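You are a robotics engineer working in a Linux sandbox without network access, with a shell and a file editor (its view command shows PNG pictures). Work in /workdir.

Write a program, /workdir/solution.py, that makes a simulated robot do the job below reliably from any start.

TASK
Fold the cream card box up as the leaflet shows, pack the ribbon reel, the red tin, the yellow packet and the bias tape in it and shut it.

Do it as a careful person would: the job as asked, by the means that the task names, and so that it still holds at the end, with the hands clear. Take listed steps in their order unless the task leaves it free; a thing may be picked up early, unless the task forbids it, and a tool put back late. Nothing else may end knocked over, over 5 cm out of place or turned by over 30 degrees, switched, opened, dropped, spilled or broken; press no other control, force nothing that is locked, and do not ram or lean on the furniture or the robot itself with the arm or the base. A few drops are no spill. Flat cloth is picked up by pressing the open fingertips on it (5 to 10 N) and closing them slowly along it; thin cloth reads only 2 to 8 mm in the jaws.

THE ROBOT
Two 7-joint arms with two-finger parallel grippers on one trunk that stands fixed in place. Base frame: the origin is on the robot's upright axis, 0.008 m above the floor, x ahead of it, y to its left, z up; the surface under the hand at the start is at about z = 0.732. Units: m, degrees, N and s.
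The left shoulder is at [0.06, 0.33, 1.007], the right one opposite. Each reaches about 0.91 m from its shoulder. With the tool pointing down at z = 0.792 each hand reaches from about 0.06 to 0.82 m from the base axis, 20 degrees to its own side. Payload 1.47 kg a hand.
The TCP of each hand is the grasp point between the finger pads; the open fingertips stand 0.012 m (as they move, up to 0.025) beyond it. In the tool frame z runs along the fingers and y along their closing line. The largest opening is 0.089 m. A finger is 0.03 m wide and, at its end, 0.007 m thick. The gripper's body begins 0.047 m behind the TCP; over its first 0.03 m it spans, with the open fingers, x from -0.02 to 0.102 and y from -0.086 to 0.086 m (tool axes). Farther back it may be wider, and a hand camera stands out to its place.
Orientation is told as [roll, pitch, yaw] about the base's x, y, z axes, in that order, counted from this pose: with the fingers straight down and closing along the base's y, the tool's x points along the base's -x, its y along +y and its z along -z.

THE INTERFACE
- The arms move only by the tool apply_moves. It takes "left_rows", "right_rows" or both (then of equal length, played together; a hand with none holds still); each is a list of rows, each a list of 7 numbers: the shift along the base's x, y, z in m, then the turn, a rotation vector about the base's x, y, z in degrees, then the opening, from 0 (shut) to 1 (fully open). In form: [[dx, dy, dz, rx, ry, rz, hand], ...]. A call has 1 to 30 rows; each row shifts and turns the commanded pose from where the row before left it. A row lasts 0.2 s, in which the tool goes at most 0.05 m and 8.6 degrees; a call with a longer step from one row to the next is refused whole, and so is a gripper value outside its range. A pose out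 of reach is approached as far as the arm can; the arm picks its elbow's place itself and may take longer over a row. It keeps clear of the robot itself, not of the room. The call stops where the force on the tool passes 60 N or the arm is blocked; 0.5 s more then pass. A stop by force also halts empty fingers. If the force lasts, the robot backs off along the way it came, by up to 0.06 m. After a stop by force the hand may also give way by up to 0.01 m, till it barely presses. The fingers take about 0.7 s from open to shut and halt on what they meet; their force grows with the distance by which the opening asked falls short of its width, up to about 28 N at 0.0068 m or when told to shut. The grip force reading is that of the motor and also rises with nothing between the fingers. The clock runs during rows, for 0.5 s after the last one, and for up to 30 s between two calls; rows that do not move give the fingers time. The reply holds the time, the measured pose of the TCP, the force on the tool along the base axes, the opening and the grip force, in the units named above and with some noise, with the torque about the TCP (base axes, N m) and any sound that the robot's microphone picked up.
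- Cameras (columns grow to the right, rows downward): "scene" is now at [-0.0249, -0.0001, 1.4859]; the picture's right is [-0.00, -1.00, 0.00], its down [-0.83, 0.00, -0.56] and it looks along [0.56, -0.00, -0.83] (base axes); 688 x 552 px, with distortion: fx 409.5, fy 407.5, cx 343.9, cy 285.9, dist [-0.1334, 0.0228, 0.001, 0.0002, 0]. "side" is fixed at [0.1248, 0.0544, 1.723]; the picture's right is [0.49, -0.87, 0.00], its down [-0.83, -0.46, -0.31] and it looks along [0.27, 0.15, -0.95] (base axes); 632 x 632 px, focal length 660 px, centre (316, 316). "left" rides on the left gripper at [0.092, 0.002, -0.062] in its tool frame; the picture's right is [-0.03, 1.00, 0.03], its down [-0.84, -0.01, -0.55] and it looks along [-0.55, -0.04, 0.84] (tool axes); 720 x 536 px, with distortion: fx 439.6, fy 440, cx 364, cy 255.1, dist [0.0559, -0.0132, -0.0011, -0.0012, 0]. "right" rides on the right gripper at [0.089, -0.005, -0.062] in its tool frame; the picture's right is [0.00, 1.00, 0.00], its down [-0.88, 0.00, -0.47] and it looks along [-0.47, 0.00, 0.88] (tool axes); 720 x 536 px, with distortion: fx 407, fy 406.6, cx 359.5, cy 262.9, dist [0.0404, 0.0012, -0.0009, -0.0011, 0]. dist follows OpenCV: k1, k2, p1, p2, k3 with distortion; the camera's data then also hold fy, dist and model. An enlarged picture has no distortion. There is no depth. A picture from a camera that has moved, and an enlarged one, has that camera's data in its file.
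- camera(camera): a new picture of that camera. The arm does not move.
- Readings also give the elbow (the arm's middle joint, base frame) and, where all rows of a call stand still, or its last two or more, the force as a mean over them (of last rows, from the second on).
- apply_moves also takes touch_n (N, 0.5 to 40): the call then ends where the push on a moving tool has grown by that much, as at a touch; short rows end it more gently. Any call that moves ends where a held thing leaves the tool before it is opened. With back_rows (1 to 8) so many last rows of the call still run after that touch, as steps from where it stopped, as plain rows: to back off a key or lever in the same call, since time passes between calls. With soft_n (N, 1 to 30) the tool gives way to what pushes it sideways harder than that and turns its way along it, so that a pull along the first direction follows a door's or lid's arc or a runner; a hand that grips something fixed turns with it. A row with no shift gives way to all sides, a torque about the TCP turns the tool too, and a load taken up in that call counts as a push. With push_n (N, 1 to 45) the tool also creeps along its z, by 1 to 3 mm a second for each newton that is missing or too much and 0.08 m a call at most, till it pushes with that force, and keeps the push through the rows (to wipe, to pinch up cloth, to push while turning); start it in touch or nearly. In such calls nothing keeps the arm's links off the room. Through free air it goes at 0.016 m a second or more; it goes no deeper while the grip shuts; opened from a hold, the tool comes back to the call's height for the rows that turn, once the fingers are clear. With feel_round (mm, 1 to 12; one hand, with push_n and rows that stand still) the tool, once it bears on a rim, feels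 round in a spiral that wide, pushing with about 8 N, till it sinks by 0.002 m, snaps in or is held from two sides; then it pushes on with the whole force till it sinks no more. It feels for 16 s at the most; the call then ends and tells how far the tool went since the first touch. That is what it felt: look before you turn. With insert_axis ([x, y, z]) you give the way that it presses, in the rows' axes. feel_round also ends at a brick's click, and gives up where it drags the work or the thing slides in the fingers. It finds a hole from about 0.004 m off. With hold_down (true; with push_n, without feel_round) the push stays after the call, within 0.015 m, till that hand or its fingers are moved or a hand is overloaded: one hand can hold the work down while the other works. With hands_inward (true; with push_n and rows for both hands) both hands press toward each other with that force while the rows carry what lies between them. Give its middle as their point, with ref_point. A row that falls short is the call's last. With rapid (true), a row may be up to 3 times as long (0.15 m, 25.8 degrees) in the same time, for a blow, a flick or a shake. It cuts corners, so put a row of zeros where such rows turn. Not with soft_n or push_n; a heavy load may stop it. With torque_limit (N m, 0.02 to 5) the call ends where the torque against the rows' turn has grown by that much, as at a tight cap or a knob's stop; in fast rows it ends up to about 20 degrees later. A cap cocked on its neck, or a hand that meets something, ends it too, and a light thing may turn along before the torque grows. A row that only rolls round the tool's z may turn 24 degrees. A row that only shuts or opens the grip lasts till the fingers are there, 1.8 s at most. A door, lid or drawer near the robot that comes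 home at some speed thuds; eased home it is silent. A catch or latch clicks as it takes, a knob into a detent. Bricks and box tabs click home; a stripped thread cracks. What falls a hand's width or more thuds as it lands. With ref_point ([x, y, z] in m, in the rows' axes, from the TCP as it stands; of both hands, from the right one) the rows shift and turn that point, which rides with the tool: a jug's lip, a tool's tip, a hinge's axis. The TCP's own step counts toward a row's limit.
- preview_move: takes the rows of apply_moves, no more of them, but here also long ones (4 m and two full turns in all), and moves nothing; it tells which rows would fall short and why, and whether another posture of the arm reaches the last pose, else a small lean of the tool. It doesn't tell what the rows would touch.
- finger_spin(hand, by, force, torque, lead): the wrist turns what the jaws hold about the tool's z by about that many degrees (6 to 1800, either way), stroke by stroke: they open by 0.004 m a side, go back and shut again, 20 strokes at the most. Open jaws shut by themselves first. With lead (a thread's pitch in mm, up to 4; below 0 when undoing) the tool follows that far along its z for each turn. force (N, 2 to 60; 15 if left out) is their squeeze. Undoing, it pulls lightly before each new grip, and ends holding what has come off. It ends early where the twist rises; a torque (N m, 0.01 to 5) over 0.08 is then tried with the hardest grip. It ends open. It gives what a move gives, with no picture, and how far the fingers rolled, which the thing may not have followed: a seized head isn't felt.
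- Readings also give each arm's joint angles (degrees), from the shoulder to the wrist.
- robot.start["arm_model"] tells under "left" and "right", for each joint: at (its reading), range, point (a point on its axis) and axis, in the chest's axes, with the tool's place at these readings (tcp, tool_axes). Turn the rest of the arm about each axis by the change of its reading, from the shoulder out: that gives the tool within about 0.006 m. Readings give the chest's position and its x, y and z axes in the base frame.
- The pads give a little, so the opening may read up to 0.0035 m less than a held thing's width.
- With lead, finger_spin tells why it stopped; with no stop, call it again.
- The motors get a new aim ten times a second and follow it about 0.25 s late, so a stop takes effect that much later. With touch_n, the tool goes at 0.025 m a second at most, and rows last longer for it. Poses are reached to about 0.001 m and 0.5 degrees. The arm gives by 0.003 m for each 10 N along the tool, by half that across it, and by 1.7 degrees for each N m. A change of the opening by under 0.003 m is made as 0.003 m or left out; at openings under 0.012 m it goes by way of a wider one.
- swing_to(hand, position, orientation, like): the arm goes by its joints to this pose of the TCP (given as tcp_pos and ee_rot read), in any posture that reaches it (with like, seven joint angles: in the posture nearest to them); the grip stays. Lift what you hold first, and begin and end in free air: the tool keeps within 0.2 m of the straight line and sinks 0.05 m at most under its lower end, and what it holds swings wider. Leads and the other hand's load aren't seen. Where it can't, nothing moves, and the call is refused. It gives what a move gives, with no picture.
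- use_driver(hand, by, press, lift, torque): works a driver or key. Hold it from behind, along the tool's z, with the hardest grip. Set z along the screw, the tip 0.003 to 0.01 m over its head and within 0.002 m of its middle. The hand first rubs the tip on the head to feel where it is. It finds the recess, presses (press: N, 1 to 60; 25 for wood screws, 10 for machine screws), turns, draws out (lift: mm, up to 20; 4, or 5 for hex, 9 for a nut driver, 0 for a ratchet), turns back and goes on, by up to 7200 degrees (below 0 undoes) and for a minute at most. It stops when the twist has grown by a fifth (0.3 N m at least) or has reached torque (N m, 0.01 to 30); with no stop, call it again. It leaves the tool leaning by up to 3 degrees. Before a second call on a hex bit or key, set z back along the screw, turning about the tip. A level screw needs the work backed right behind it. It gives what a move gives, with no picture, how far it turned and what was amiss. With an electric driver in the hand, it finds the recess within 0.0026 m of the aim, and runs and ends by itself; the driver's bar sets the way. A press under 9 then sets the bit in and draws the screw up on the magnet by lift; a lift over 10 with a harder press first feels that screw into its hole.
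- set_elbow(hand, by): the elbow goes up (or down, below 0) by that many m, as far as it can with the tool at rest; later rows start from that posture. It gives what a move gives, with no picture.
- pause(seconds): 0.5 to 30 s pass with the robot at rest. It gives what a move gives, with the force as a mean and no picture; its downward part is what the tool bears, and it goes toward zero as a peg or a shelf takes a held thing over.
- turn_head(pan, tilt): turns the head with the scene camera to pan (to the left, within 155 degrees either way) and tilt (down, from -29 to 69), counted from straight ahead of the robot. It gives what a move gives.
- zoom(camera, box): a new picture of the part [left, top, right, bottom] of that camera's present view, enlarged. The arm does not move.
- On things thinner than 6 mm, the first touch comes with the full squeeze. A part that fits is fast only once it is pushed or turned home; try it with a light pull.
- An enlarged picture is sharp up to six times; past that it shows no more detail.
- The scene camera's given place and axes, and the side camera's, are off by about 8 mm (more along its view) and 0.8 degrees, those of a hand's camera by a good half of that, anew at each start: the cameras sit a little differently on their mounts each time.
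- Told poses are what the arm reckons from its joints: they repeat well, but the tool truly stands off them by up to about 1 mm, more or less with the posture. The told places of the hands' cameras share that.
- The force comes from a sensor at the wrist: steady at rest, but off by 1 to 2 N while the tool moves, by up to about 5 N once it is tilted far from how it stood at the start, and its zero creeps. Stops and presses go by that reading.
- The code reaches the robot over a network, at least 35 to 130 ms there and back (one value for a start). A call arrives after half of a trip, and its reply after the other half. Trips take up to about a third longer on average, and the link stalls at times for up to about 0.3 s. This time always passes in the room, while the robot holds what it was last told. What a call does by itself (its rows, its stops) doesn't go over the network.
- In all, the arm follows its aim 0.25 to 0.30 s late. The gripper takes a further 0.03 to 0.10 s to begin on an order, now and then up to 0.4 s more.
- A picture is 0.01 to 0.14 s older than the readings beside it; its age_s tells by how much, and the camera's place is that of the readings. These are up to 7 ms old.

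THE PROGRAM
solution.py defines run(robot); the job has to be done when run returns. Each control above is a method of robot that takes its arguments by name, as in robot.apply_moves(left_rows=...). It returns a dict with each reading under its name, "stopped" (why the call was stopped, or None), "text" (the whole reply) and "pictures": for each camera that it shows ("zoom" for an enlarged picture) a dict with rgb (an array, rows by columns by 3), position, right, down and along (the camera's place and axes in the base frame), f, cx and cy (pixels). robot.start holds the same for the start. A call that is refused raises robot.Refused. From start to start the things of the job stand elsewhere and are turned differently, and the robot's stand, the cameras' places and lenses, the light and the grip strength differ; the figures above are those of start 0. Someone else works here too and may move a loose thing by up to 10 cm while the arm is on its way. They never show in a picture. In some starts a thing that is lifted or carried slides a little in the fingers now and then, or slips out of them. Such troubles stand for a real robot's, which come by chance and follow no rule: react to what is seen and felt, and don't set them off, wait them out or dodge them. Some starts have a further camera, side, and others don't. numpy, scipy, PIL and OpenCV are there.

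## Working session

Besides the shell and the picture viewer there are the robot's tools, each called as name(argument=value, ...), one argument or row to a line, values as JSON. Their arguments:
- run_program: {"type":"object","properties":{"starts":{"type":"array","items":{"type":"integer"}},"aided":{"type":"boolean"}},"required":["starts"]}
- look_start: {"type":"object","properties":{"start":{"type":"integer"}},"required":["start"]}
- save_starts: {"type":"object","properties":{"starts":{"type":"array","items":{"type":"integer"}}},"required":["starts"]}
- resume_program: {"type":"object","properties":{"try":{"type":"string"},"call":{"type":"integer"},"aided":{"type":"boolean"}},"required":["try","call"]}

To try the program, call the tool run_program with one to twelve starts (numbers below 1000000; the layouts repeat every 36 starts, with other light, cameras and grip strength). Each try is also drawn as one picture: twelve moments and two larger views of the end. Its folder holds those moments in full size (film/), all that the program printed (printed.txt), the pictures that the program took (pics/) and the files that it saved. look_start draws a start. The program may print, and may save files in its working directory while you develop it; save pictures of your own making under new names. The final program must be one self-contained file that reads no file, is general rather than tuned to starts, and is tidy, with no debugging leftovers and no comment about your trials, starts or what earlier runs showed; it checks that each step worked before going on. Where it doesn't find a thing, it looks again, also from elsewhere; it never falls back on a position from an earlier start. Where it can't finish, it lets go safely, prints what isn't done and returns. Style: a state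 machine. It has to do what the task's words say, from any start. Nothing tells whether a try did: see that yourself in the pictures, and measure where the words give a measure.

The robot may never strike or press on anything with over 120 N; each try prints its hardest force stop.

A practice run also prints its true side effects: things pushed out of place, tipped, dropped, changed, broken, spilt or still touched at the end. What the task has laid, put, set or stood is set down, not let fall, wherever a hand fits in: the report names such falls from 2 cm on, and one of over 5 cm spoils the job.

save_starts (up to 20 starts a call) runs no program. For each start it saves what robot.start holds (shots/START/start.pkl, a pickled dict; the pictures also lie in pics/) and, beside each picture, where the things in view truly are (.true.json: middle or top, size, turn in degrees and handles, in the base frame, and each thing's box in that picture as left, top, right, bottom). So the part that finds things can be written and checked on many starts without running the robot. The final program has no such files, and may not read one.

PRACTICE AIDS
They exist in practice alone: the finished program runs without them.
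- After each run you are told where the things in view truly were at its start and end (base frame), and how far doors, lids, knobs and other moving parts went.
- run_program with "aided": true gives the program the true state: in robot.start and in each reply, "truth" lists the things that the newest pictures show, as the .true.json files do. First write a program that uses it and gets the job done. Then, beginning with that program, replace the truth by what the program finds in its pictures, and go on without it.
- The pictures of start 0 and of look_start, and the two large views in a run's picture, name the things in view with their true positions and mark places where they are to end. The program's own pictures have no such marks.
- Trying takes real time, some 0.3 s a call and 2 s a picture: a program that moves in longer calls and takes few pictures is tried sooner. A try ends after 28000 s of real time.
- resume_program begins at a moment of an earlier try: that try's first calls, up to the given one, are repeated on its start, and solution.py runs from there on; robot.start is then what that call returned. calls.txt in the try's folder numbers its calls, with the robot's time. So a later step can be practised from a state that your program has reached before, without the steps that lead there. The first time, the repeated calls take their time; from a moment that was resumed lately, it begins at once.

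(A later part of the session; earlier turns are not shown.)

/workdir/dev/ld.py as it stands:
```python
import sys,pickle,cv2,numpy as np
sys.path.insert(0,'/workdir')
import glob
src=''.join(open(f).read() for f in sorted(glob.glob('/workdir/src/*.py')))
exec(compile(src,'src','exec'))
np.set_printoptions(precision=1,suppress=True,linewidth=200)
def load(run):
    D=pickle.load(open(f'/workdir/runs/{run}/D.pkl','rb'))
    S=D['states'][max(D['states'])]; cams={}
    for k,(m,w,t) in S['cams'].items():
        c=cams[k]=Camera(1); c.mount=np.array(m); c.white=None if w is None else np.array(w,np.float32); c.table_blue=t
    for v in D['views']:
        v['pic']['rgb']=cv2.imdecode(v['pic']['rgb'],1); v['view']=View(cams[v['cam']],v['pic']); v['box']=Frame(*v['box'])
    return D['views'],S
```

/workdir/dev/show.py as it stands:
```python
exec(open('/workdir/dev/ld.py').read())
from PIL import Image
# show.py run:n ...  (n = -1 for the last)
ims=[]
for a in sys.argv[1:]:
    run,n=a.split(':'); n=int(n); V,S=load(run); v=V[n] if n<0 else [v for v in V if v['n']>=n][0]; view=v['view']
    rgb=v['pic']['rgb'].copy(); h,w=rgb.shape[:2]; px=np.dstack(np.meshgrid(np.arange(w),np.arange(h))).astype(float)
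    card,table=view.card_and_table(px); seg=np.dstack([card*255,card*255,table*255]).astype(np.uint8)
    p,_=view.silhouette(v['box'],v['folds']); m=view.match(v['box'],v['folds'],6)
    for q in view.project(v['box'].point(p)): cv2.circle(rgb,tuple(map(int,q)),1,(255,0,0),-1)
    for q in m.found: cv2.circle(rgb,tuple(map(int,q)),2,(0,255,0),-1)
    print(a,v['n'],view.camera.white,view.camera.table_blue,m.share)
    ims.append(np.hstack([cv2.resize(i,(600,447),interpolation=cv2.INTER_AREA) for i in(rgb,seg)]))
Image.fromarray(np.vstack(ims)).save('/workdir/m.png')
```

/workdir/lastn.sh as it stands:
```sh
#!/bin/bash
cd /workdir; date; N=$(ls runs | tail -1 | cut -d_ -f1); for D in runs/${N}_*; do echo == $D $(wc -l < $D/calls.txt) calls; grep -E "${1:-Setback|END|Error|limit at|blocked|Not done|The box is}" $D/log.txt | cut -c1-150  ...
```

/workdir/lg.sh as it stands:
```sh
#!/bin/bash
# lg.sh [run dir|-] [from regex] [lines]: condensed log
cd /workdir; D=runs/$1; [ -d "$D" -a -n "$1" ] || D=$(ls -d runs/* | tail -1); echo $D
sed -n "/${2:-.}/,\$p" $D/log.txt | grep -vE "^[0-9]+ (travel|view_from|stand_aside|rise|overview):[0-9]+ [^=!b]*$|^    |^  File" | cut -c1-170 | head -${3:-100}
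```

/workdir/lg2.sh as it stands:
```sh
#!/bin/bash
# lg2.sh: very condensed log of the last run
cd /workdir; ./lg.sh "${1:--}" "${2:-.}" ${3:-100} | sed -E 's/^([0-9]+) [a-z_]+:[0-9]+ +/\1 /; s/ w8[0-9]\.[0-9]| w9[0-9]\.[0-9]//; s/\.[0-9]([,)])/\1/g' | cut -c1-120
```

run_program(
  starts=[33,3,7,15,22,12,0,1],
  aided=true,
)

```text
start 33: the program ran to its end; ended at 698 s after 337 calls; force stops 0; side effects: none; picture: runs/067_start33/film.png
truly, at the start (base frame, m): cream card box middle [0.653, 0.178, 0.734], turned -24.0 degrees; ribbon reel middle [0.5, 0.004, 0.742], turned 54.0 degrees; cream card box inside top [0.654, 0.18, 0.735], turned -24.0 degrees; red tin middle [0.431, 0.065, 0.741], turned 66.0 degrees; yellow packet middle [0.413, -0.068, 0.74], turned -68.0 degrees; bias tape middle [0.624, -0.162, 0.741], turned 37.0 degrees; cream card box left front ear middle [0.506, 0.125, 0.734], turned to -0.0 degrees (shut 90.0, open 0.0); cream card box left side middle [0.55, 0.224, 0.734], turned to -0.0 degrees (shut 90.0, open 0.0); cream card box inner wall middle [0.586, 0.025, 0.734], turned to -0.0 degrees (shut 90.0, open 0.0); cream card box left back ear middle [0.593, 0.322, 0.734], turned to 0.0 degrees (shut 90.0, open 0.0); cream card box wall top middle [0.598, 0.052, 0.734], turned to -0.0 degrees (shut 90.0, open 0.0); cream card box front wall middle [0.61, 0.079, 0.734], turned to -0.0 degrees (shut 90.0, open 0.0); cream card box back wall middle [0.697, 0.277, 0.734], turned to -0.0 degrees (shut 90.0, open 0.0); cream card box right front ear middle [0.713, 0.034, 0.734], turned to -0.0 degrees (shut 90.0, open 0.0); cream card box left lid wing middle [0.646, 0.416, 0.734], turned to 0.0 degrees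 (shut 90.0, open 0.0)
truly, at the end (base frame, m): cream card box middle [0.486, -0.032, 0.734], turned -10.0 degrees; ribbon reel middle [0.521, 0.003, 0.745], turned 29.0 degrees; cream card box inside top [0.487, -0.03, 0.735], turned -10.0 degrees; red tin middle [0.448, -0.061, 0.744], turned 11.0 degrees; yellow packet middle [0.516, -0.07, 0.743], turned -100.0 degrees; bias tape middle [0.453, 0.011, 0.744], turned -100.0 degrees
truly, parts that move: cream card box left front ear turns from 90 (shut) to 0 (open) degrees: -0 at the start, -20.7 to 172 on the way, 89.6 at the end; cream card box left side turns from 90 (shut) to 0 (open) degrees: -0 at the start, -0.7 to 143.6 on the way, 89 at the end; cream card box inner wall turns from 90 (shut) to 0 (open) degrees: -0 at the start, -0 to 111.8 on the way, 95.9 at the end; cream card box left back ear turns from 90 (shut) to 0 (open) degrees: 0 at the start, -20.6 to 172 on the way, 89.4 at the end; cream card box wall top turns from 90 (shut) to 0 (open) degrees: -0 at the start, -0 to 86.1 on the way, 83.3 at the end; cream card box front wall turns from 90 (shut) to 0 (open) degrees: -0 at the start, -0 to 90.6 on the way, 89.5 at the end; cream card box back wall turns from 90 (shut) to 0 (open) degrees: -0 at the start, -0.1 to 90.5 on the way, 87.2 at the end; cream card box right front ear turns from 90 (shut) to 0 (open) degrees: -0 at the start, -27.9 to 171.3 on the way, 89.6 at the end

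start 3: the program ran to its end; ended at 663 s after 310 calls; force stops 0; side effects: none; picture: runs/067_start3/film.png
truly, at the start (base frame, m): cream card box middle [0.369, 0.229, 0.733], turned -16.0 degrees; ribbon reel middle [0.29, -0.122, 0.741], turned 103.0 degrees; cream card box inside top [0.37, 0.23, 0.734], turned -16.0 degrees; red tin middle [0.473, -0.182, 0.74], turned -79.0 degrees; yellow packet middle [0.356, -0.061, 0.74], turned 173.0 degrees; bias tape middle [0.263, -0.006, 0.74], turned 80.0 degrees; cream card box right front ear middle [0.447, 0.093, 0.733], turned to -0.0 degrees (shut 90.0, open 0.0); cream card box inner wall middle [0.321, 0.068, 0.733], turned to -0.0 degrees (shut 90.0, open 0.0); cream card box wall top middle [0.33, 0.096, 0.733], turned to -0.0 degrees (shut 90.0, open 0.0); cream card box right side middle [0.478, 0.196, 0.733], turned to -0.0 degrees (shut 90.0, open 0.0); cream card box front wall middle [0.338, 0.125, 0.733], turned to -0.0 degrees (shut 90.0, open 0.0); cream card box back wall middle [0.4, 0.332, 0.733], turned to -0.0 degrees (shut 90.0, open 0.0); cream card box right back ear middle [0.508, 0.3, 0.733], turned to 0.0 degrees (shut 90.0, open 0.0); cream card box left side middle [0.261, 0.261, 0.733], turned to -0.0 degrees (shut 90.0, open 0.0); cream card box left front ear middle [0.23, 0.158, 0.733], turned to -0.0 degrees (shut 90.0, open 0.0); leaflet middle [0.724, 0.185, 0.864], turned -89.0 degrees
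truly, at the end (base frame, m): cream card box middle [0.474, 0.042, 0.733], turned 15.0 degrees; ribbon reel middle [0.493, 0.085, 0.744], turned 73.0 degrees; cream card box inside top [0.474, 0.044, 0.734], turned 15.0 degrees; red tin middle [0.453, -0.004, 0.743], turned -79.0 degrees; yellow packet middle [0.519, 0.02, 0.743], turned 105.0 degrees; bias tape middle [0.428, 0.061, 0.743], turned 105.0 degrees
truly, parts that move: cream card box right front ear turns from 90 (shut) to 0 (open) degrees: -0 at the start, -27.9 to 172 on the way, 89.6 at the end; cream card box inner wall turns from 90 (shut) to 0 (open) degrees: -0 at the start, -0.1 to 121.6 on the way, 99.1 at the end; cream card box wall top turns from 90 (shut) to 0 (open) degrees: -0 at the start, -0.1 to 82.2 on the way, 80 at the end; cream card box right side turns from 90 (shut) to 0 (open) degrees: -0 at the start, -0 to 146.9 on the way, 88.8 at the end; cream card box front wall turns from 90 (shut) to 0 (open) degrees: -0 at the start, -0 to 90.6 on the way, 89.6 at the end; cream card box back wall turns from 90 (shut) to 0 (open) degrees: -0 at the start, -0.1 to 90.5 on the way, 87.3 at the end; cream card box right back ear turns from 90 (shut) to 0 (open) degrees: 0 at the start, -27.9 to 172 on the way, 89.4 at the end; cream card box left side turns from 90 (shut) to 0 (open) degrees: -0 at the start, -0 to 146.9 on the way, 89.4 at the end

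start 7: the program ran to its end; ended at 709 s after 356 calls; force stops 0; side effects: none; picture: runs/067_start7/film.png
truly, at the start (base frame, m): cream card box middle [0.411, 0.047, 0.746], turned -9.0 degrees; ribbon reel middle [0.554, -0.153, 0.754], turned 48.0 degrees; cream card box inside top [0.411, 0.049, 0.748], turned -9.0 degrees; red tin middle [0.506, -0.214, 0.753], turned 31.0 degrees; yellow packet middle [0.315, -0.202, 0.753], turned 135.0 degrees; bias tape middle [0.406, -0.251, 0.753], turned 6.0 degrees; cream card box back wall middle [0.428, 0.154, 0.746], turned to -0.0 degrees (shut 90.0, open 0.0); cream card box right side middle [0.522, 0.029, 0.746], turned to -0.0 degrees (shut 90.0, open 0.0); cream card box right back ear middle [0.539, 0.135, 0.746], turned to 0.0 degrees (shut 90.0, open 0.0); cream card box left side middle [0.299, 0.065, 0.746], turned to -0.0 degrees (shut 90.0, open 0.0); cream card box front wall middle [0.393, -0.06, 0.746], turned to -0.0 degrees (shut 90.0, open 0.0); cream card box left back ear middle [0.316, 0.172, 0.746], turned to 0.0 degrees (shut 90.0, open 0.0); cream card box lid middle [0.445, 0.256, 0.746], turned to 0.0 degrees (shut 90.0, open 0.0); cream card box right front ear middle [0.505, -0.077, 0.746], turned to -0.0 degrees (shut 90.0, open 0.0); cream card box right lid wing middle [0.546, 0.243, 0.746], turned to 0.0 degrees (shut 90.0, open 0.0); cream card box wall top middle [0.389, -0.089, 0.746], turned to -0.0 degrees (shut 90.0, open 0.0)
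truly, at the end (base frame, m): cream card box middle [0.422, 0.046, 0.746], turned 0.0 degrees; ribbon reel middle [0.451, 0.084, 0.757], turned -3.0 degrees; cream card box inside top [0.422, 0.048, 0.748], turned 0.0 degrees; red tin middle [0.388, 0.009, 0.756], turned 14.0 degrees; yellow packet middle [0.459, 0.012, 0.756], turned 89.0 degrees; bias tape middle [0.383, 0.078, 0.756], turned -90.0 degrees; cream card box left back ear middle [0.365, 0.125, 0.773], turned to 89.7 degrees (shut 90.0, open 0.0); cream card box back wall middle [0.423, 0.129, 0.773], turned to 87.7 degrees (shut 90.0, open 0.0)
truly, parts that move: cream card box back wall turns from 90 (shut) to 0 (open) degrees: -0 at the start, -0.1 to 90.5 on the way, 87.7 at the end; cream card box right side turns from 90 (shut) to 0 (open) degrees: -0 at the start, -0 to 151 on the way, 89.3 at the end; cream card box right back ear turns from 90 (shut) to 0 (open) degrees: 0 at the start, -44.5 to 172 on the way, 89.4 at the end; cream card box left side turns from 90 (shut) to 0 (open) degrees: -0 at the start, -0.1 to 150.3 on the way, 89.5 at the end; cream card box front wall turns from 90 (shut) to 0 (open) degrees: -0 at the start, -0 to 90.5 on the way, 89.5 at the end; cream card box left back ear turns from 90 (shut) to 0 (open) degrees: 0 at the start, -42.6 to 172 on the way, 89.7 at the end; cream card box lid turns from 90 (shut) to 0 (open) degrees: 0 at the start, 0 to 93.3 on the way, 93.3 at the end; cream card box right front ear turns from 90 (shut) to 0 (open) degrees: -0 at the start, -44.5 to 170.2 on the way, 89.6 at the end

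start 15: the program ran to its end; ended at 697 s after 314 calls; force stops 0; side effects: none; picture: runs/067_start15/film.png
truly, at the start (base frame, m): cream card box middle [0.582, 0.198, 0.732], turned -53.0 degrees; ribbon reel middle [0.544, -0.199, 0.74], turned 164.0 degrees; cream card box inside top [0.584, 0.199, 0.733], turned -53.0 degrees; red tin middle [0.499, -0.072, 0.739], turned -31.0 degrees; yellow packet middle [0.357, -0.051, 0.739], turned 69.0 degrees; bias tape middle [0.399, -0.133, 0.739], turned -180.0 degrees; cream card box left front ear middle [0.428, 0.223, 0.732], turned to -0.0 degrees (shut 90.0, open 0.0); cream card box wall top middle [0.472, 0.115, 0.732], turned to -0.0 degrees (shut 90.0, open 0.0); cream card box inner wall middle [0.449, 0.097, 0.732], turned to -0.0 degrees (shut 90.0, open 0.0); cream card box front wall middle [0.496, 0.133, 0.732], turned to -0.0 degrees (shut 90.0, open 0.0); cream card box right front ear middle [0.565, 0.043, 0.732], turned to -0.0 degrees (shut 90.0, open 0.0); cream card box left side middle [0.514, 0.288, 0.732], turned to -0.0 degrees (shut 90.0, open 0.0); cream card box right side middle [0.651, 0.108, 0.732], turned to -0.0 degrees (shut 90.0, open 0.0); cream card box left back ear middle [0.6, 0.353, 0.732], turned to 0.0 degrees (shut 90.0, open 0.0); cream card box back wall middle [0.669, 0.263, 0.732], turned to -0.0 degrees (shut 90.0, open 0.0)
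truly, at the end (base frame, m): cream card box middle [0.53, -0.011, 0.732], turned 10.0 degrees; ribbon reel middle [0.549, 0.034, 0.743], turned 159.0 degrees; cream card box inside top [0.53, -0.009, 0.733], turned 10.0 degrees; red tin middle [0.502, -0.053, 0.742], turned -35.0 degrees; yellow packet middle [0.571, -0.035, 0.742], turned 100.0 degrees; bias tape middle [0.484, 0.016, 0.742], turned 100.0 degrees
truly, parts that move: cream card box left front ear turns from 90 (shut) to 0 (open) degrees: -0 at the start, -24.6 to 172 on the way, 89.6 at the end; cream card box wall top turns from 90 (shut) to 0 (open) degrees: -0 at the start, -0 to 86.1 on the way, 83.8 at the end; cream card box inner wall turns from 90 (shut) to 0 (open) degrees: -0 at the start, -0 to 110.6 on the way, 95.4 at the end; cream card box front wall turns from 90 (shut) to 0 (open) degrees: -0 at the start, -0 to 90.5 on the way, 89.5 at the end; cream card box right front ear turns from 90 (shut) to 0 (open) degrees: -0 at the start, -29.2 to 172 on the way, 89.6 at the end; cream card box left side turns from 90 (shut) to 0 (open) degrees: -0 at the start, -0 to 145.1 on the way, 89.5 at the end; cream card box right side turns from 90 (shut) to 0 (open) degrees: -0 at the start, -0 to 147.2 on the way, 89 at the end; cream card box left back ear turns from 90 (shut) to 0 (open) degrees: 0 at the start, -24.5 to 172 on the way, 89.4 at the end

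start 22: the program ran to its end; ended at 791 s after 367 calls; force stops 0; side effects: none; picture: runs/067_start22/film.png
truly, at the start (base frame, m): cream card box middle [0.445, 0.124, 0.734], turned -7.0 degrees; ribbon reel middle [0.332, -0.173, 0.742], turned -69.0 degrees; cream card box inside top [0.445, 0.126, 0.736], turned -7.0 degrees; red tin middle [0.593, -0.119, 0.741], turned 35.0 degrees; yellow packet middle [0.392, -0.145, 0.741], turned -53.0 degrees; bias tape middle [0.491, -0.148, 0.741], turned -74.0 degrees; cream card box back wall middle [0.457, 0.231, 0.734], turned to -0.0 degrees (shut 90.0, open 0.0); cream card box left side middle [0.332, 0.137, 0.734], turned to -0.0 degrees (shut 90.0, open 0.0); cream card box left back ear middle [0.345, 0.244, 0.734], turned to 0.0 degrees (shut 90.0, open 0.0); cream card box right side middle [0.557, 0.111, 0.734], turned to -0.0 degrees (shut 90.0, open 0.0); cream card box front wall middle [0.432, 0.016, 0.734], turned to -0.0 degrees (shut 90.0, open 0.0); cream card box right back ear middle [0.569, 0.218, 0.734], turned to 0.0 degrees (shut 90.0, open 0.0); cream card box wall top middle [0.429, -0.013, 0.734], turned to -0.0 degrees (shut 90.0, open 0.0); cream card box left front ear middle [0.32, 0.03, 0.734], turned to -0.0 degrees (shut 90.0, open 0.0); cream card box lid middle [0.469, 0.334, 0.734], turned to 0.0 degrees (shut 90.0, open 0.0); cream card box right front ear middle [0.545, 0.004, 0.734], turned to -0.0 degrees (shut 90.0, open 0.0)
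truly, at the end (base frame, m): cream card box middle [0.438, 0.046, 0.734], turned 4.0 degrees; ribbon reel middle [0.464, 0.088, 0.745], turned -96.0 degrees; cream card box inside top [0.438, 0.048, 0.736], turned 4.0 degrees; red tin middle [0.408, 0.009, 0.744], turned 24.0 degrees; yellow packet middle [0.478, 0.018, 0.744], turned -87.0 degrees; bias tape middle [0.399, 0.079, 0.744], turned -87.0 degrees; cream card box left back ear middle [0.375, 0.12, 0.761], turned to 89.8 degrees (shut 90.0, open 0.0)
truly, parts that move: cream card box back wall turns from 90 (shut) to 0 (open) degrees: -0 at the start, -0.1 to 90.5 on the way, 87.5 at the end; cream card box left side turns from 90 (shut) to 0 (open) degrees: -0 at the start, -0 to 150.3 on the way, 88.8 at the end; cream card box left back ear turns from 90 (shut) to 0 (open) degrees: 0 at the start, -42.5 to 172 on the way, 89.8 at the end; cream card box right side turns from 90 (shut) to 0 (open) degrees: -0 at the start, -0 to 153 on the way, 89.4 at the end; cream card box front wall turns from 90 (shut) to 0 (open) degrees: -0 at the start, -0 to 90.6 on the way, 89.7 at the end; cream card box right back ear turns from 90 (shut) to 0 (open) degrees: 0 at the start, -51.5 to 171.8 on the way, 90.2 at the end; cream card box wall top turns from 90 (shut) to 0 (open) degrees: -0 at the start, -0 to 80.3 on the way, 75.2 at the end; cream card box left front ear turns from 90 (shut) to 0 (open) degrees: -0 at the start, -42.5 to 171.1 on the way, 89.6 at the end

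start 12: the program ran to its end; ended at 624 s after 300 calls; force stops 0; side effects: none; picture: runs/067_start12/film.png
truly, at the start (base frame, m): cream card box middle [0.416, 0.115, 0.733], turned -1.0 degrees; ribbon reel middle [0.551, -0.164, 0.741], turned -68.0 degrees; cream card box inside top [0.416, 0.117, 0.734], turned -1.0 degrees; red tin middle [0.431, -0.237, 0.74], turned -45.0 degrees; yellow packet middle [0.578, -0.232, 0.74], turned -11.0 degrees; bias tape middle [0.377, -0.128, 0.74], turned 127.0 degrees; cream card box left side middle [0.303, 0.118, 0.733], turned to -0.0 degrees (shut 90.0, open 0.0); cream card box front wall middle [0.414, 0.007, 0.733], turned to -0.0 degrees (shut 90.0, open 0.0); cream card box left front ear middle [0.301, 0.01, 0.733], turned to -0.0 degrees (shut 90.0, open 0.0); cream card box wall top middle [0.413, -0.023, 0.733], turned to -0.0 degrees (shut 90.0, open 0.0); cream card box back wall middle [0.418, 0.224, 0.733], turned to -0.0 degrees (shut 90.0, open 0.0); cream card box left back ear middle [0.305, 0.225, 0.733], turned to 0.0 degrees (shut 90.0, open 0.0); cream card box right side middle [0.529, 0.113, 0.733], turned to -0.0 degrees (shut 90.0, open 0.0); cream card box inner wall middle [0.413, -0.052, 0.733], turned to -0.0 degrees (shut 90.0, open 0.0); cream card box right front ear middle [0.527, 0.006, 0.733], turned to -0.0 degrees (shut 90.0, open 0.0); cream card box right back ear middle [0.531, 0.221, 0.733], turned to 0.0 degrees (shut 90.0, open 0.0)
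truly, at the end (base frame, m): cream card box middle [0.441, 0.042, 0.733], turned 5.0 degrees; ribbon reel middle [0.465, 0.081, 0.744], turned -78.0 degrees; cream card box inside top [0.441, 0.044, 0.734], turned 5.0 degrees; red tin middle [0.412, -0.001, 0.743], turned -54.0 degrees; yellow packet middle [0.481, 0.015, 0.743], turned -84.0 degrees; bias tape middle [0.399, 0.071, 0.743], turned 96.0 degrees
truly, parts that move: cream card box left side turns from 90 (shut) to 0 (open) degrees: -0 at the start, -0 to 147.5 on the way, 89.4 at the end; cream card box front wall turns from 90 (shut) to 0 (open) degrees: -0 at the start, -0 to 90.8 on the way, 89.5 at the end; cream card box left front ear turns from 90 (shut) to 0 (open) degrees: -0 at the start, -30.7 to 172 on the way, 89.6 at the end; cream card box wall top turns from 90 (shut) to 0 (open) degrees: -0 at the start, -0 to 89 on the way, 86.8 at the end; cream card box back wall turns from 90 (shut) to 0 (open) degrees: -0 at the start, -0.1 to 90.5 on the way, 87.2 at the end; cream card box left back ear turns from 90 (shut) to 0 (open) degrees: 0 at the start, -30.6 to 172 on the way, 89.4 at the end; cream card box right side turns from 90 (shut) to 0 (open) degrees: -0 at the start, -0 to 148.3 on the way, 89.2 at the end; cream card box inner wall turns from 90 (shut) to 0 (open) degrees: -0 at the start, -0 to 110 on the way, 92.5 at the end

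start 0: the program ran to its end; ended at 768 s after 363 calls; force stops 0; side effects: none; picture: runs/067_start0/film.png
truly, at the start (base frame, m): cream card box middle [0.425, 0.212, 0.734], turned 13.0 degrees; ribbon reel middle [0.315, 0.028, 0.741], turned 18.0 degrees; cream card box inside top [0.425, 0.214, 0.735], turned 13.0 degrees; red tin middle [0.535, -0.102, 0.741], turned 76.0 degrees; yellow packet middle [0.322, -0.1, 0.741], turned 95.0 degrees; bias tape middle [0.414, -0.05, 0.741], turned 48.0 degrees; cream card box back wall middle [0.401, 0.318, 0.734], turned to -0.0 degrees (shut 90.0, open 0.0); cream card box right back ear middle [0.512, 0.342, 0.734], turned to 0.0 degrees (shut 90.0, open 0.0); cream card box right side middle [0.536, 0.237, 0.734], turned to -0.0 degrees (shut 90.0, open 0.0); cream card box inner wall middle [0.462, 0.049, 0.734], turned to -0.0 degrees (shut 90.0, open 0.0); cream card box lid middle [0.378, 0.418, 0.734], turned to 0.0 degrees (shut 90.0, open 0.0); cream card box left back ear middle [0.291, 0.292, 0.734], turned to 0.0 degrees (shut 90.0, open 0.0); cream card box right lid wing middle [0.478, 0.444, 0.734], turned to 0.0 degrees (shut 90.0, open 0.0); cream card box left side middle [0.315, 0.187, 0.734], turned to -0.0 degrees (shut 90.0, open 0.0); cream card box wall top middle [0.456, 0.077, 0.734], turned to -0.0 degrees (shut 90.0, open 0.0); cream card box front wall middle [0.449, 0.107, 0.734], turned to -0.0 degrees (shut 90.0, open 0.0)
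truly, at the end (base frame, m): cream card box middle [0.438, 0.041, 0.734], turned 4.0 degrees; ribbon reel middle [0.466, 0.083, 0.744], turned -38.0 degrees; cream card box inside top [0.438, 0.043, 0.735], turned 4.0 degrees; red tin middle [0.409, 0.002, 0.744], turned 50.0 degrees; yellow packet middle [0.478, 0.013, 0.744], turned 95.0 degrees; bias tape middle [0.398, 0.071, 0.744], turned 95.0 degrees; cream card box left back ear middle [0.375, 0.115, 0.76], turned to 89.6 degrees (shut 90.0, open 0.0)
truly, parts that move: cream card box back wall turns from 90 (shut) to 0 (open) degrees: -0 at the start, -0.1 to 90.5 on the way, 87.1 at the end; cream card box right back ear turns from 90 (shut) to 0 (open) degrees: 0 at the start, -30.5 to 172 on the way, 89.4 at the end; cream card box right side turns from 90 (shut) to 0 (open) degrees: -0 at the start, -0 to 147.5 on the way, 89.5 at the end; cream card box inner wall turns from 90 (shut) to 0 (open) degrees: -0 at the start, -0 to 110.4 on the way, 93 at the end; cream card box lid turns from 90 (shut) to 0 (open) degrees: 0 at the start, -0.1 to 93.4 on the way, 93.4 at the end; cream card box left back ear turns from 90 (shut) to 0 (open) degrees: 0 at the start, -27.9 to 170.6 on the way, 89.6 at the end; cream card box right lid wing turns from 90 (shut) to 0 (open) degrees: 0 at the start, 0 to 154.9 on the way, 91.5 at the end; cream card box left side turns from 90 (shut) to 0 (open) degrees: -0 at the start, -0.1 to 146.5 on the way, 89.1 at the end

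start 1: the program ran to its end; ended at 885 s after 431 calls; force stops 0; side effects: none; picture: runs/067_start1/film.png
truly, at the start (base frame, m): cream card box middle [0.367, 0.105, 0.736], turned -10.0 degrees; ribbon reel middle [0.571, 0.061, 0.744], turned 15.0 degrees; cream card box inside top [0.367, 0.107, 0.737], turned -10.0 degrees; red tin middle [0.493, -0.163, 0.743], turned 102.0 degrees; yellow packet middle [0.285, -0.112, 0.742], turned -165.0 degrees; bias tape middle [0.363, -0.152, 0.743], turned -47.0 degrees; cream card box back wall middle [0.385, 0.212, 0.736], turned to -0.0 degrees (shut 90.0, open 0.0); cream card box right back ear middle [0.497, 0.192, 0.736], turned to 0.0 degrees (shut 90.0, open 0.0); cream card box right side middle [0.479, 0.086, 0.736], turned to -0.0 degrees (shut 90.0, open 0.0); cream card box lid middle [0.403, 0.313, 0.736], turned to 0.0 degrees (shut 90.0, open 0.0); cream card box right lid wing middle [0.504, 0.299, 0.736], turned to 0.0 degrees (shut 90.0, open 0.0); cream card box right front ear middle [0.46, -0.02, 0.736], turned to -0.0 degrees (shut 90.0, open 0.0); cream card box left back ear middle [0.274, 0.23, 0.736], turned to 0.0 degrees (shut 90.0, open 0.0); cream card box left side middle [0.256, 0.124, 0.736], turned to -0.0 degrees (shut 90.0, open 0.0); cream card box front wall middle [0.349, -0.002, 0.736], turned to -0.0 degrees (shut 90.0, open 0.0); cream card box left lid wing middle [0.302, 0.334, 0.736], turned to 0.0 degrees (shut 90.0, open 0.0)
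truly, at the end (base frame, m): cream card box middle [0.432, 0.034, 0.736], turned -1.0 degrees; ribbon reel middle [0.461, 0.074, 0.747], turned -46.0 degrees; cream card box inside top [0.432, 0.036, 0.737], turned -1.0 degrees; red tin middle [0.398, -0.003, 0.746], turned 86.0 degrees; yellow packet middle [0.469, 0.003, 0.745], turned -91.0 degrees; bias tape middle [0.392, 0.066, 0.746], turned -91.0 degrees
truly, parts that move: cream card box back wall turns from 90 (shut) to 0 (open) degrees: -0 at the start, -0.1 to 90.5 on the way, 87.1 at the end; cream card box right back ear turns from 90 (shut) to 0 (open) degrees: 0 at the start, -32.9 to 172 on the way, 89.4 at the end; cream card box right side turns from 90 (shut) to 0 (open) degrees: -0 at the start, -0 to 148 on the way, 89.9 at the end; cream card box lid turns from 90 (shut) to 0 (open) degrees: 0 at the start, 0 to 93.1 on the way, 93.1 at the end; cream card box right lid wing turns from 90 (shut) to 0 (open) degrees: 0 at the start, 0 to 153.9 on the way, 91 at the end; cream card box right front ear turns from 90 (shut) to 0 (open) degrees: -0 at the start, -32.9 to 171 on the way, 89.6 at the end; cream card box left back ear turns from 90 (shut) to 0 (open) degrees: 0 at the start, -20.4 to 172 on the way, 89.4 at the end; cream card box left side turns from 90 (shut) to 0 (open) degrees: -0 at the start, -0 to 143.6 on the way, 89.4 at the end
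```

```bash
cd /workdir && ./lastn.sh
```

```text
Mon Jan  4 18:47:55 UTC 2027
== runs/067_start0 363 calls
      1 Setback in laying the blank within reach: the blank is not between the pads.
      1 Setback in laying the blank within reach: the box is not where it was.
      1 The box is folded, packed and shut.
      1 END Sr=90 Sl=89 EFr=90 EFl=90 EBr=89 EBl=90 F=90 T=86 I=93 B=87 L=93 Wr=92 Wl=91 Fl=86
== runs/067_start1 431 calls
      2 Setback in rolling the inner wall into its slots: the tabs did not click into their slots.
      1 The box is folded, packed and shut.
      1 END Sr=90 Sl=89 EFr=90 EFl=90 EBr=89 EBl=89 F=90 T=88 I=92 B=87 L=93 Wr=91 Wl=88 Fl=87
== runs/067_start12 300 calls
      1 The box is folded, packed and shut.
      1 END Sr=89 Sl=89 EFr=90 EFl=90 EBr=89 EBl=89 F=90 T=87 I=92 B=87 L=93 Wr=92 Wl=92 Fl=87
== runs/067_start15 314 calls
      1 The box is folded, packed and shut.
      1 END Sr=89 Sl=90 EFr=90 EFl=90 EBr=89 EBl=89 F=90 T=84 I=95 B=87 L=93 Wr=91 Wl=89 Fl=86
== runs/067_start22 367 calls
      1 Setback in rolling the inner wall into its slots: the tabs did not click into their slots.
      1 Setback in rolling the inner wall into its slots: the box moved before it was held.
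      1 Setback in rolling the inner wall into its slots: the tabs did not click into their slots.
      1 The box is folded, packed and shut.
      1 END Sr=89 Sl=89 EFr=90 EFl=90 EBr=90 EBl=90 F=90 T=75 I=104 B=88 L=93 Wr=92 Wl=92 Fl=87
== runs/067_start3 310 calls
      1 The box is folded, packed and shut.
      1 END Sr=89 Sl=89 EFr=90 EFl=90 EBr=89 EBl=89 F=90 T=80 I=99 B=87 L=93 Wr=90 Wl=90 Fl=87
== runs/067_start33 337 calls
      1 The box is folded, packed and shut.
      1 END Sr=89 Sl=89 EFr=90 EFl=90 EBr=89 EBl=89 F=90 T=83 I=96 B=87 L=93 Wr=91 Wl=92 Fl=86
== runs/067_start7 356 calls
      1 Setback in packing the items: the move was stopped: stopped in row 9 (right hand): the held thing left the tool; the commanded pose is now the measure
      1 Setback in packing the items: the ribbon reel is not in the fingers.
      1 Setback in packing the items: the move was stopped: stopped in row 5 (right hand): the held thing left the tool; the commanded pose is now the measure
      1 The box is folded, packed and shut.
      1 END Sr=89 Sl=90 EFr=90 EFl=90 EBr=89 EBl=90 F=90 T=83 I=96 B=88 L=93 Wr=92 Wl=91 Fl=86
```

```bash
cd /workdir; mkdir -p bak && cp -r src bak/src067; for s in 1 22; do ./lg2.sh 067_start$s '== inner_wall' 200 | sed '/== place_tray/,$d' | grep -vE "sight_box|F\(-?0,-?0,-?0\)$|^[0-9]+ l\(" ; done; ./lg2.sh 067_start3 '== inner_wall' 13 | tail -6
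```

```text
runs/067_start1
== inner_wall call 167 t 343.8
170 r(28,-81,88) F(-3,-2,5) F=91 T=18 I=43 box(0,-1,0,0)
171 r(31,-54,44) F(1,3,1) Sl=88 EFr=90 EFl=89 F=88 T=73 I=87
175 r(30,-61,39) F(-1,9,4) I=99
176 r(31,-61,33) F(-1,9,36)
177 r(32,-66,35) F(0,1,-0) F=83 T=50 I=78 box(0,-32,1,0) !!stopped in row 13 (right hand): the held thing left the tool;
178 pause l(-0,43,8) w0.0 F(0,-0,2) r(32,-66,35) F(-0,1,-0) box(0,-33,1,0)
180 r(32,-67,36) F(0,10,-2) T=46 I=82
181 r(29,-71,20) F(-1,5,14) F=85 T=42 I=97
182 r(31,-70,36) F(-1,10,-3) B=3 box(0,-33,1,3)
183 r(29,-72,21) F(0,7,13) I=100 B=-0 box(0,-33,1,0)
184 r(31,-55,96) F(-0,-0,-0) Sl=85 F=51 I=61 box(0,-32,1,0)
Setback in rolling the inner wall into its slots: the tabs did not click into their slots.
== inner_wall call 190 t 411.2
191 r(-0,-130,177) F(0,-0,0) box(1,0,0,0)
201 r(32,-100,87) F(-0,-0,0) EFr=92 EFl=92 F=66 T=44 I=63
202 r(32,-51,47) F(0,-0,-0) F=47 T=42 I=61
203 r(32,-58,44) F(0,-0,-0) F=42
206 r(34,-73,37) F(0,-0,-0) EFl=89 F=36 T=37 I=54
207 r(31,-73,27) F(-3,-0,27) Sr=92 F=34
208 r(34,-76,32) F(0,-0,0) Sr=88 EFr=90 EFl=86 box(0,-1,-0,0) !!stopped in row 11 (right hand): the held thing left the 
211 r(33,-75,35) F(0,-0,-0) F=36
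212 r(31,-74,27) F(-4,-0,29) Sr=92 EFr=93
213 r(32,-78,32) F(-0,-0,-0) Sr=88 EFr=88 box(0,-2,-0,0) !!stopped in row 11 (right hand): the held thing left the tool;
216 r(34,-77,36) F(0,-0,-0) T=35
217 r(31,-76,27) F(-4,-0,30) Sr=92
218 r(32,-65,34) F(-0,-0,-0) Sr=88 EFr=93 F=40 box(0,-1,-0,0) !!stopped in row 7 (right hand): the held thing left the t
Setback in rolling the inner wall into its slots: the tabs did not click into their slots.
== inner_wall call 227 t 497.4
228 r(-0,-131,179) F(0,-0,-0) box(1,5,0,0)
239 r(32,-98,88) F(0,-2,-0) EFl=89 F=85
240 r(29,-37,51) F(-4,12,9) Sr=90 Sl=92 EFr=89 EFl=91 F=80 T=32 I=96
241 r(30,-42,49) F(-3,15,10) box(0,4,0,0)
243 r(32,-50,44) F(-2,24,13) F=82 T=29 I=101 box(1,2,0,0)
244 r(28,-58,23) F(-1,18,18) Sl=88 F=90 T=70 I=105 box(1,-3,-1,0)
245 r(33,-70,35) F(0,3,-1) T=64 I=116 box(1,-5,-1,0)
246 r(34,-70,30) F(-1,2,36) T=90 I=91 box(0,-5,-1,0) !!heard: click, click
247 r(33,-54,93) F(0,-0,-0) box(0,-4,-1,0)
runs/067_start22
== inner_wall call 110 t 244.8
113 r(30,-82,86) F(-0,-0,0) F=18
117 r(33,-73,35) F(0,-0,0) EFl=86
118 r(31,-73,26) F(-6,-3,28) Sr=92 Sl=84
119 r(35,-76,31) F(-0,-0,0) Sr=90 EFr=88 EFl=84 !!stopped in row 11 (right hand): the held thing left the tool; the comm
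123 r(32,-76,26) F(-2,-1,26) Sr=92 F=16
124 r(35,-78,31) F(0,-0,0) Sr=90 EFr=86 !!stopped in row 12 (right hand): the held thing left the tool; the commanded po
127 r(35,-78,34) F(-0,-0,0) F=18
128 r(33,-78,26) F(-3,-2,29) EFl=82 F=10
129 r(33,-65,33) F(-0,-0,-0) EFr=92 F=18 !!stopped in row 7 (right hand): the held thing left the tool; the commanded po
Setback in rolling the inner wall into its slots: the tabs did not click into their slots.
== inner_wall call 138 t 319.8
139 r(0,-129,179) F(0,0,-0) box(0,-1,-0,0)
149 r(-0,-130,177) F(0,-0,-0) box(3,60,0,0)
Setback in rolling the inner wall into its slots: the box moved before it was held.
== inner_wall call 156 t 348.6
157 r(0,-130,178) F(0,0,-0) box(0,64,-1,0)
167 r(32,-99,88) F(0,-1,0) F=45 T=6 I=29
168 r(31,-47,56) F(-0,-2,16) EFl=91 F=89 T=4 I=21 box(4,59,-0,0)
169 r(32,-58,44) F(0,-1,0) F=81
171 r(33,-72,37) F(0,-1,0) F=72
172 r(31,-78,23) F(0,-8,21) F=62 T=7 I=29
173 r(33,-76,32) F(3,-0,-5) F=74 T=2 I=17
174 r(31,-79,22) F(-0,-8,21) F=60 T=8 I=30
175 r(33,-78,30) F(3,0,-7) F=73 T=2 I=17
176 r(32,-81,21) F(-0,-8,19) F=58 T=9 I=32
177 r(30,-55,95) F(0,-0,-0) F=77 T=3 I=20
Setback in rolling the inner wall into its slots: the tabs did not click into their slots.
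180 r(30,-75,248) F(0,-0,0) F=48 box(3,68,-0,0)
== inner_wall call 183 t 425.0
184 r(-0,-129,179) F(0,-0,0) box(-0,20,0,0)
192 r(32,-183,120) F(0,-0,-0) box(-2,3,-0,0)
194 r(32,-100,89) F(0,-2,-0) F=89
195 r(30,-41,52) F(-0,9,5) EFl=89 T=36 I=96
196 r(30,-46,50) F(1,13,4) I=105
198 r(31,-61,41) F(-1,12,5) Sl=88 EFr=90 T=57 I=122
199 r(31,-61,30) F(-1,12,29) T=80 I=100 !!heard: click, click
200 r(33,-55,95) F(0,-0,-0) T=78
149 r(32,-56,95) F(0,0,0)
150 l(-0,44,8) w0.0 F(-0,-0,1) box(-0,-1,-0,0)
== place_tray call 151 t 348.1
  # choose_place 470,40,732,15
  # sight_box 421,213,731,5.2 n222 share 0.80 doubt 1.1 err(-1,-1,-0)
154 r(1,-77,106) w39.9 F(0,-0,0) box(-1,-1,-0,0)
```

```bash
cd /workdir && ./lg2.sh 067_start0 'play\|carry_blank' 22;  ./lg2.sh 067_start7 '== pack' 200 | grep -B7 -A2 Setback
```

```text
runs/067_start0
52 l(-122,93,2) F(0,6,3) r(-83,-146,3) w88.9 F(0,-4,3)
53 l(-121,92,4) F(0,-0,0) r(-84,-142,6) w88.9 F(-0,0,-0)
54 l(-119,90,5) F(0,-0,0) r(-84,-139,9) w88.9 F(-0,-0,0) box(1,-1,0,0)
Setback in laying the blank within reach: the blank is not between the pads.
55 l(-119,110,247) F(0,-0,0)
56 r(-85,-160,248) F(0,-0,-0)
  # sight_box 429,213,732,13.1 n306 share 0.91 doubt 0.8 err(-1,-0,-0)
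== place_blank call 59 t 119.1
  # choose_place 430,210,732,5
  # choose_place 460,30,732,10
60 swing_to box(-1,-0,-0,0)
  # items  reel(-182,-192|47x47 e2) packet(-176,-279|61x40 e2)
66 camera
  # items  reel(-182,-192|48x48 e1)
67 r(-181,-191,34) w70.7 F(-0,-0,0)
68 r(-181,-192,8) w70.7 F(-0,0,0)
69 r(-181,-192,3) w45.8 F(-0,0,0) g16.2
70 r(-175,-188,36) w45.8 F(-0,-0,-0) g16.9
71 r(-175,-188,3) w45.8 F(-0,-0,0) g16.2 !touch
72 r(-175,-188,5) w55.3 F(-0,0,0)
73 r(-175,-188,75) w55.3 F(-0,0,-0)
  # sight_box 436,220,732,16.5 n28 share 0.11 doubt 2.2 err(-11,-6,-3)
  # items  reel(132,-195|48x48 e2) tin(85,-257|45x45 e1)
217 camera
  # items  reel(132,-195|48x48 e2) tin(85,-256|44x44 e1)
218 r(132,-194,33) w72.0 F(-0,-0,-0)
219 r(132,-194,8) w72.0 F(-0,-0,-0)
220 r(132,-194,3) w46.5 F(-0,-0,-0) g4.0
221 r(107,-139,73) w44.0 F(-0,-0,-0) !!stopped in row 9 (right hand): the held thing left the tool; the commanded pose i
Setback in packing the items: the move was stopped: stopped in row 9 (right hand): the held thing left the tool; the com
222 l(-2,329,235) w0.0 F(0,0,0)
223 r(108,-159,236) w44.0 F(-0,-0,-0)
--
237 r(119,-170,3) w43.2 F(-0,-0,0)
238 r(119,-170,3) w42.5 F(-0,-0,-0)
239 r(119,-170,3) w41.3 F(-0,-0,-0)
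240 r(119,-170,3) w39.3 F(-0,-0,-0)
241 r(119,-170,3) w38.5 F(-0,-0,-0)
242 r(119,-170,2) w36.5 F(-0,-0,-0)
243 r(119,-170,9) w71.2 F(-0,-0,-0)
Setback in packing the items: the ribbon reel is not in the fingers.
244 l(-141,447,251) w0.0 F(0,-0,0)
245 r(119,-190,241) w71.2 F(-0,-0,-0)
--
  # items  packet(-106,-245|58x39 e1)
301 camera
  # items  packet(-106,-245|58x39 e1)
302 r(-105,-244,32) w62.8 F(-0,-0,-1)
303 r(-105,-245,8) w62.8 F(-0,-0,-0)
304 r(-105,-245,4) w38.0 F(-0,-0,-0) g6.1
305 r(-86,-215,36) w35.2 F(-1,-0,-0) !!stopped in row 5 (right hand): the held thing left the tool; the commanded pose i
Setback in packing the items: the move was stopped: stopped in row 5 (right hand): the held thing left the tool; the com
306 l(-141,448,250) w0.0 F(0,0,0)
307 r(-86,-235,236) w35.2 F(-0,-0,-0)
```

```bash
cd /workdir && for s in 0 1 3 7 15 33; do grep -h "carry_blank" runs/067_start$s/log.txt | head -4 | sed -E 's/ carry_blank:[0-9]+ //; s/ w8[0-9.]+//g' | cut -c1-110; done; sed -n '/^138 /,/^160 /p' runs/067_start22/log.txt | grep sight_box; grep front_wall: runs/067_start22/log.txt; sed -n '/^226 /,/^256 /p' runs/067_start7/log.txt | grep -o "reel([^)]*)"; python3 dev/show.py 067_start0:76 067_start22:150
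```

```text
52 l(-122.7,93.5,2.3) F(0.5,6.4,3.9) r(-83.1,-146.4,3.9) F(0.1,-4.5,3.5)
53 l(-121.1,92.1,4.1) F(0.5,-0.4,0.2) r(-84.1,-142.8,6.7) F(-0.3,0.1,-0.0)
54 l(-119.5,90.2,5.2) F(0.4,-0.2,0.2) r(-84.6,-139.6,9.9) F(-0.3,-0.1,0.0) box(1.6,-1.2,0.2,0.0)
89 l(-123.8,94.1,2.0) F(-0.3,7.0,3.5) r(-82.9,-147.5,1.7) F(0.5,-5.4,0.1) box(-0.0,-0.2,-0.4,0.0)
52 l(-123.6,93.9,2.4) F(0.2,8.7,2.5) r(-82.5,-147.1,3.0) F(0.4,-6.2,4.4) box(0.6,0.3,-0.3,0.0)
53 l(-123.8,93.6,3.6) F(-0.6,5.3,-0.6) r(-82.2,-147.3,4.4) F(0.9,-5.5,-0.2)
54 l(-124.7,93.4,4.1) F(-0.5,5.1,-0.4) r(-81.4,-147.5,5.3) F(0.7,-5.5,-0.5) box(0.6,0.3,0.7,0.0)
55 l(-138.4,65.6,3.2) F(-1.3,4.8,-0.1) r(-50.3,-163.0,5.1) F(1.5,-5.3,-0.1) box(2.0,-2.5,11.7,0.0)
38 l(-124.0,93.7,2.6) F(-0.3,7.1,2.5) r(-82.9,-147.4,1.5) F(-0.2,-5.2,3.8)
39 l(-125.5,93.4,3.3) F(-0.3,5.8,0.2) r(-82.6,-147.5,1.7) F(1.0,-5.3,0.4) box(-1.0,0.8,0.6,0.0)
40 l(-126.9,93.2,4.1) F(-0.3,5.4,0.3) r(-82.7,-147.6,2.2) F(0.8,-5.0,0.3) box(-2.0,0.6,0.6,0.0)
41 l(-115.7,62.0,2.8) F(-1.1,4.4,0.3) r(-21.9,-163.9,2.3) F(1.5,-4.1,0.3) box(25.8,-1.6,12.6,0.0)
25 l(-123.8,93.1,1.5) F(-0.6,5.3,0.9) r(-83.5,-148.1,1.9) F(0.7,-6.3,2.7)
26 l(-125.2,93.1,2.8) F(-0.7,5.7,0.5) r(-83.6,-147.9,2.8) F(0.5,-5.7,-0.3) box(-0.4,0.8,0.4,0.0)
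27 l(-126.9,93.1,3.9) F(-0.7,5.6,0.4) r(-83.9,-147.7,3.9) F(0.5,-5.6,-0.5) EBl=2 box(-1.5,1.6,0.4,0.0)
28 l(-140.7,74.1,2.8) F(-1.2,5.4,0.4) r(-59.1,-156.3,3.6) F(1.3,-5.1,-0.3) box(-2.0,4.6,10.4,0.0)
42 l(-123.1,93.6,2.2) F(-0.5,4.4,3.2) r(-83.4,-147.6,2.6) F(-0.0,-4.9,2.8)
43 l(-124.4,93.4,2.9) F(-0.6,4.1,-0.0) r(-83.4,-147.9,3.6) F(0.1,-4.1,-0.3)
44 l(-125.3,92.8,3.4) F(-0.6,4.1,-0.1) r(-83.2,-148.0,4.6) F(0.5,-4.3,-0.2) box(-0.9,1.5,1.1,0.0)
45 l(-127.7,44.8,2.6) F(-1.2,3.4,0.5) r(-39.9,-183.2,4.3) F(1.1,-3.4,-0.2) box(12.3,-20.9,12.1,0.0)
65 l(-122.4,94.4,2.1) F(0.1,5.4,3.9) r(-82.7,-146.3,2.7) F(0.5,-5.1,2.7) box(0.2,1.5,-0.1,0.0)
66 l(-122.6,95.3,2.4) F(-0.7,4.8,0.6) r(-82.3,-145.5,3.8) F(0.7,-5.0,0.1) box(0.7,2.9,-0.1,0.0)
67 l(-123.1,95.9,2.6) F(-0.5,4.8,0.2) r(-82.1,-144.5,5.1) F(0.6,-5.1,0.3) box(0.3,3.8,-0.1,0.0)
68 l(-162.4,59.2,2.4) F(-0.6,4.9,1.6) r(-108.2,-178.8,4.4) F(1.2,-4.9,0.2) box(-34.2,-26.9,2.9,0.0)
  # sight_box 444.0,125.6,732.8,-6.8 n297 share 0.62 doubt 1.3 err(0.2,-1.6,-0.2)
  # sight_box 440.3,124.6,732.8,-7.6 n74 share 0.44 doubt 2.0 err(3.7,-0.1,0.6)
  # sight_box 432.7,64.8,732.8,-7.2 n124 share 0.47 doubt 1.4 err(3.8,60.2,0.2)
  # sight_box 432.8,67.1,732.8,-6.1 n74 share 0.44 doubt 1.8 err(5.1,57.8,-0.9)
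  # sight_box 438.0,59.4,732.8,-5.1 n305 share 0.63 doubt 2.3 err(0.3,64.8,-1.9)
  # sight_box 433.4,67.1,732.8,-5.9 n61 share 0.36 doubt 1.8 err(4.6,57.7,-1.1)
109 front_wall:1196  r(0.1,-56.7,92.0) w88.8 F(0.2,-2.1,1.5) F=55 T=12 I=40
110 front_wall:1198  r(0.4,-139.1,60.2) w88.8 F(0.4,0.1,-0.2) F=23 T=2 I=20
reel(120,-171|48x48 e2)
reel(119,-172|48x48 e2)
reel(193,-128|48x48 e2)
067_start0:76 76 [258.6 239.9 210.5] 0.011527583003044128 0.10699588477366255
067_start22:150 150 [212.6 196.5 188.9] 0.3208143711090088 0.43529411764705883
```

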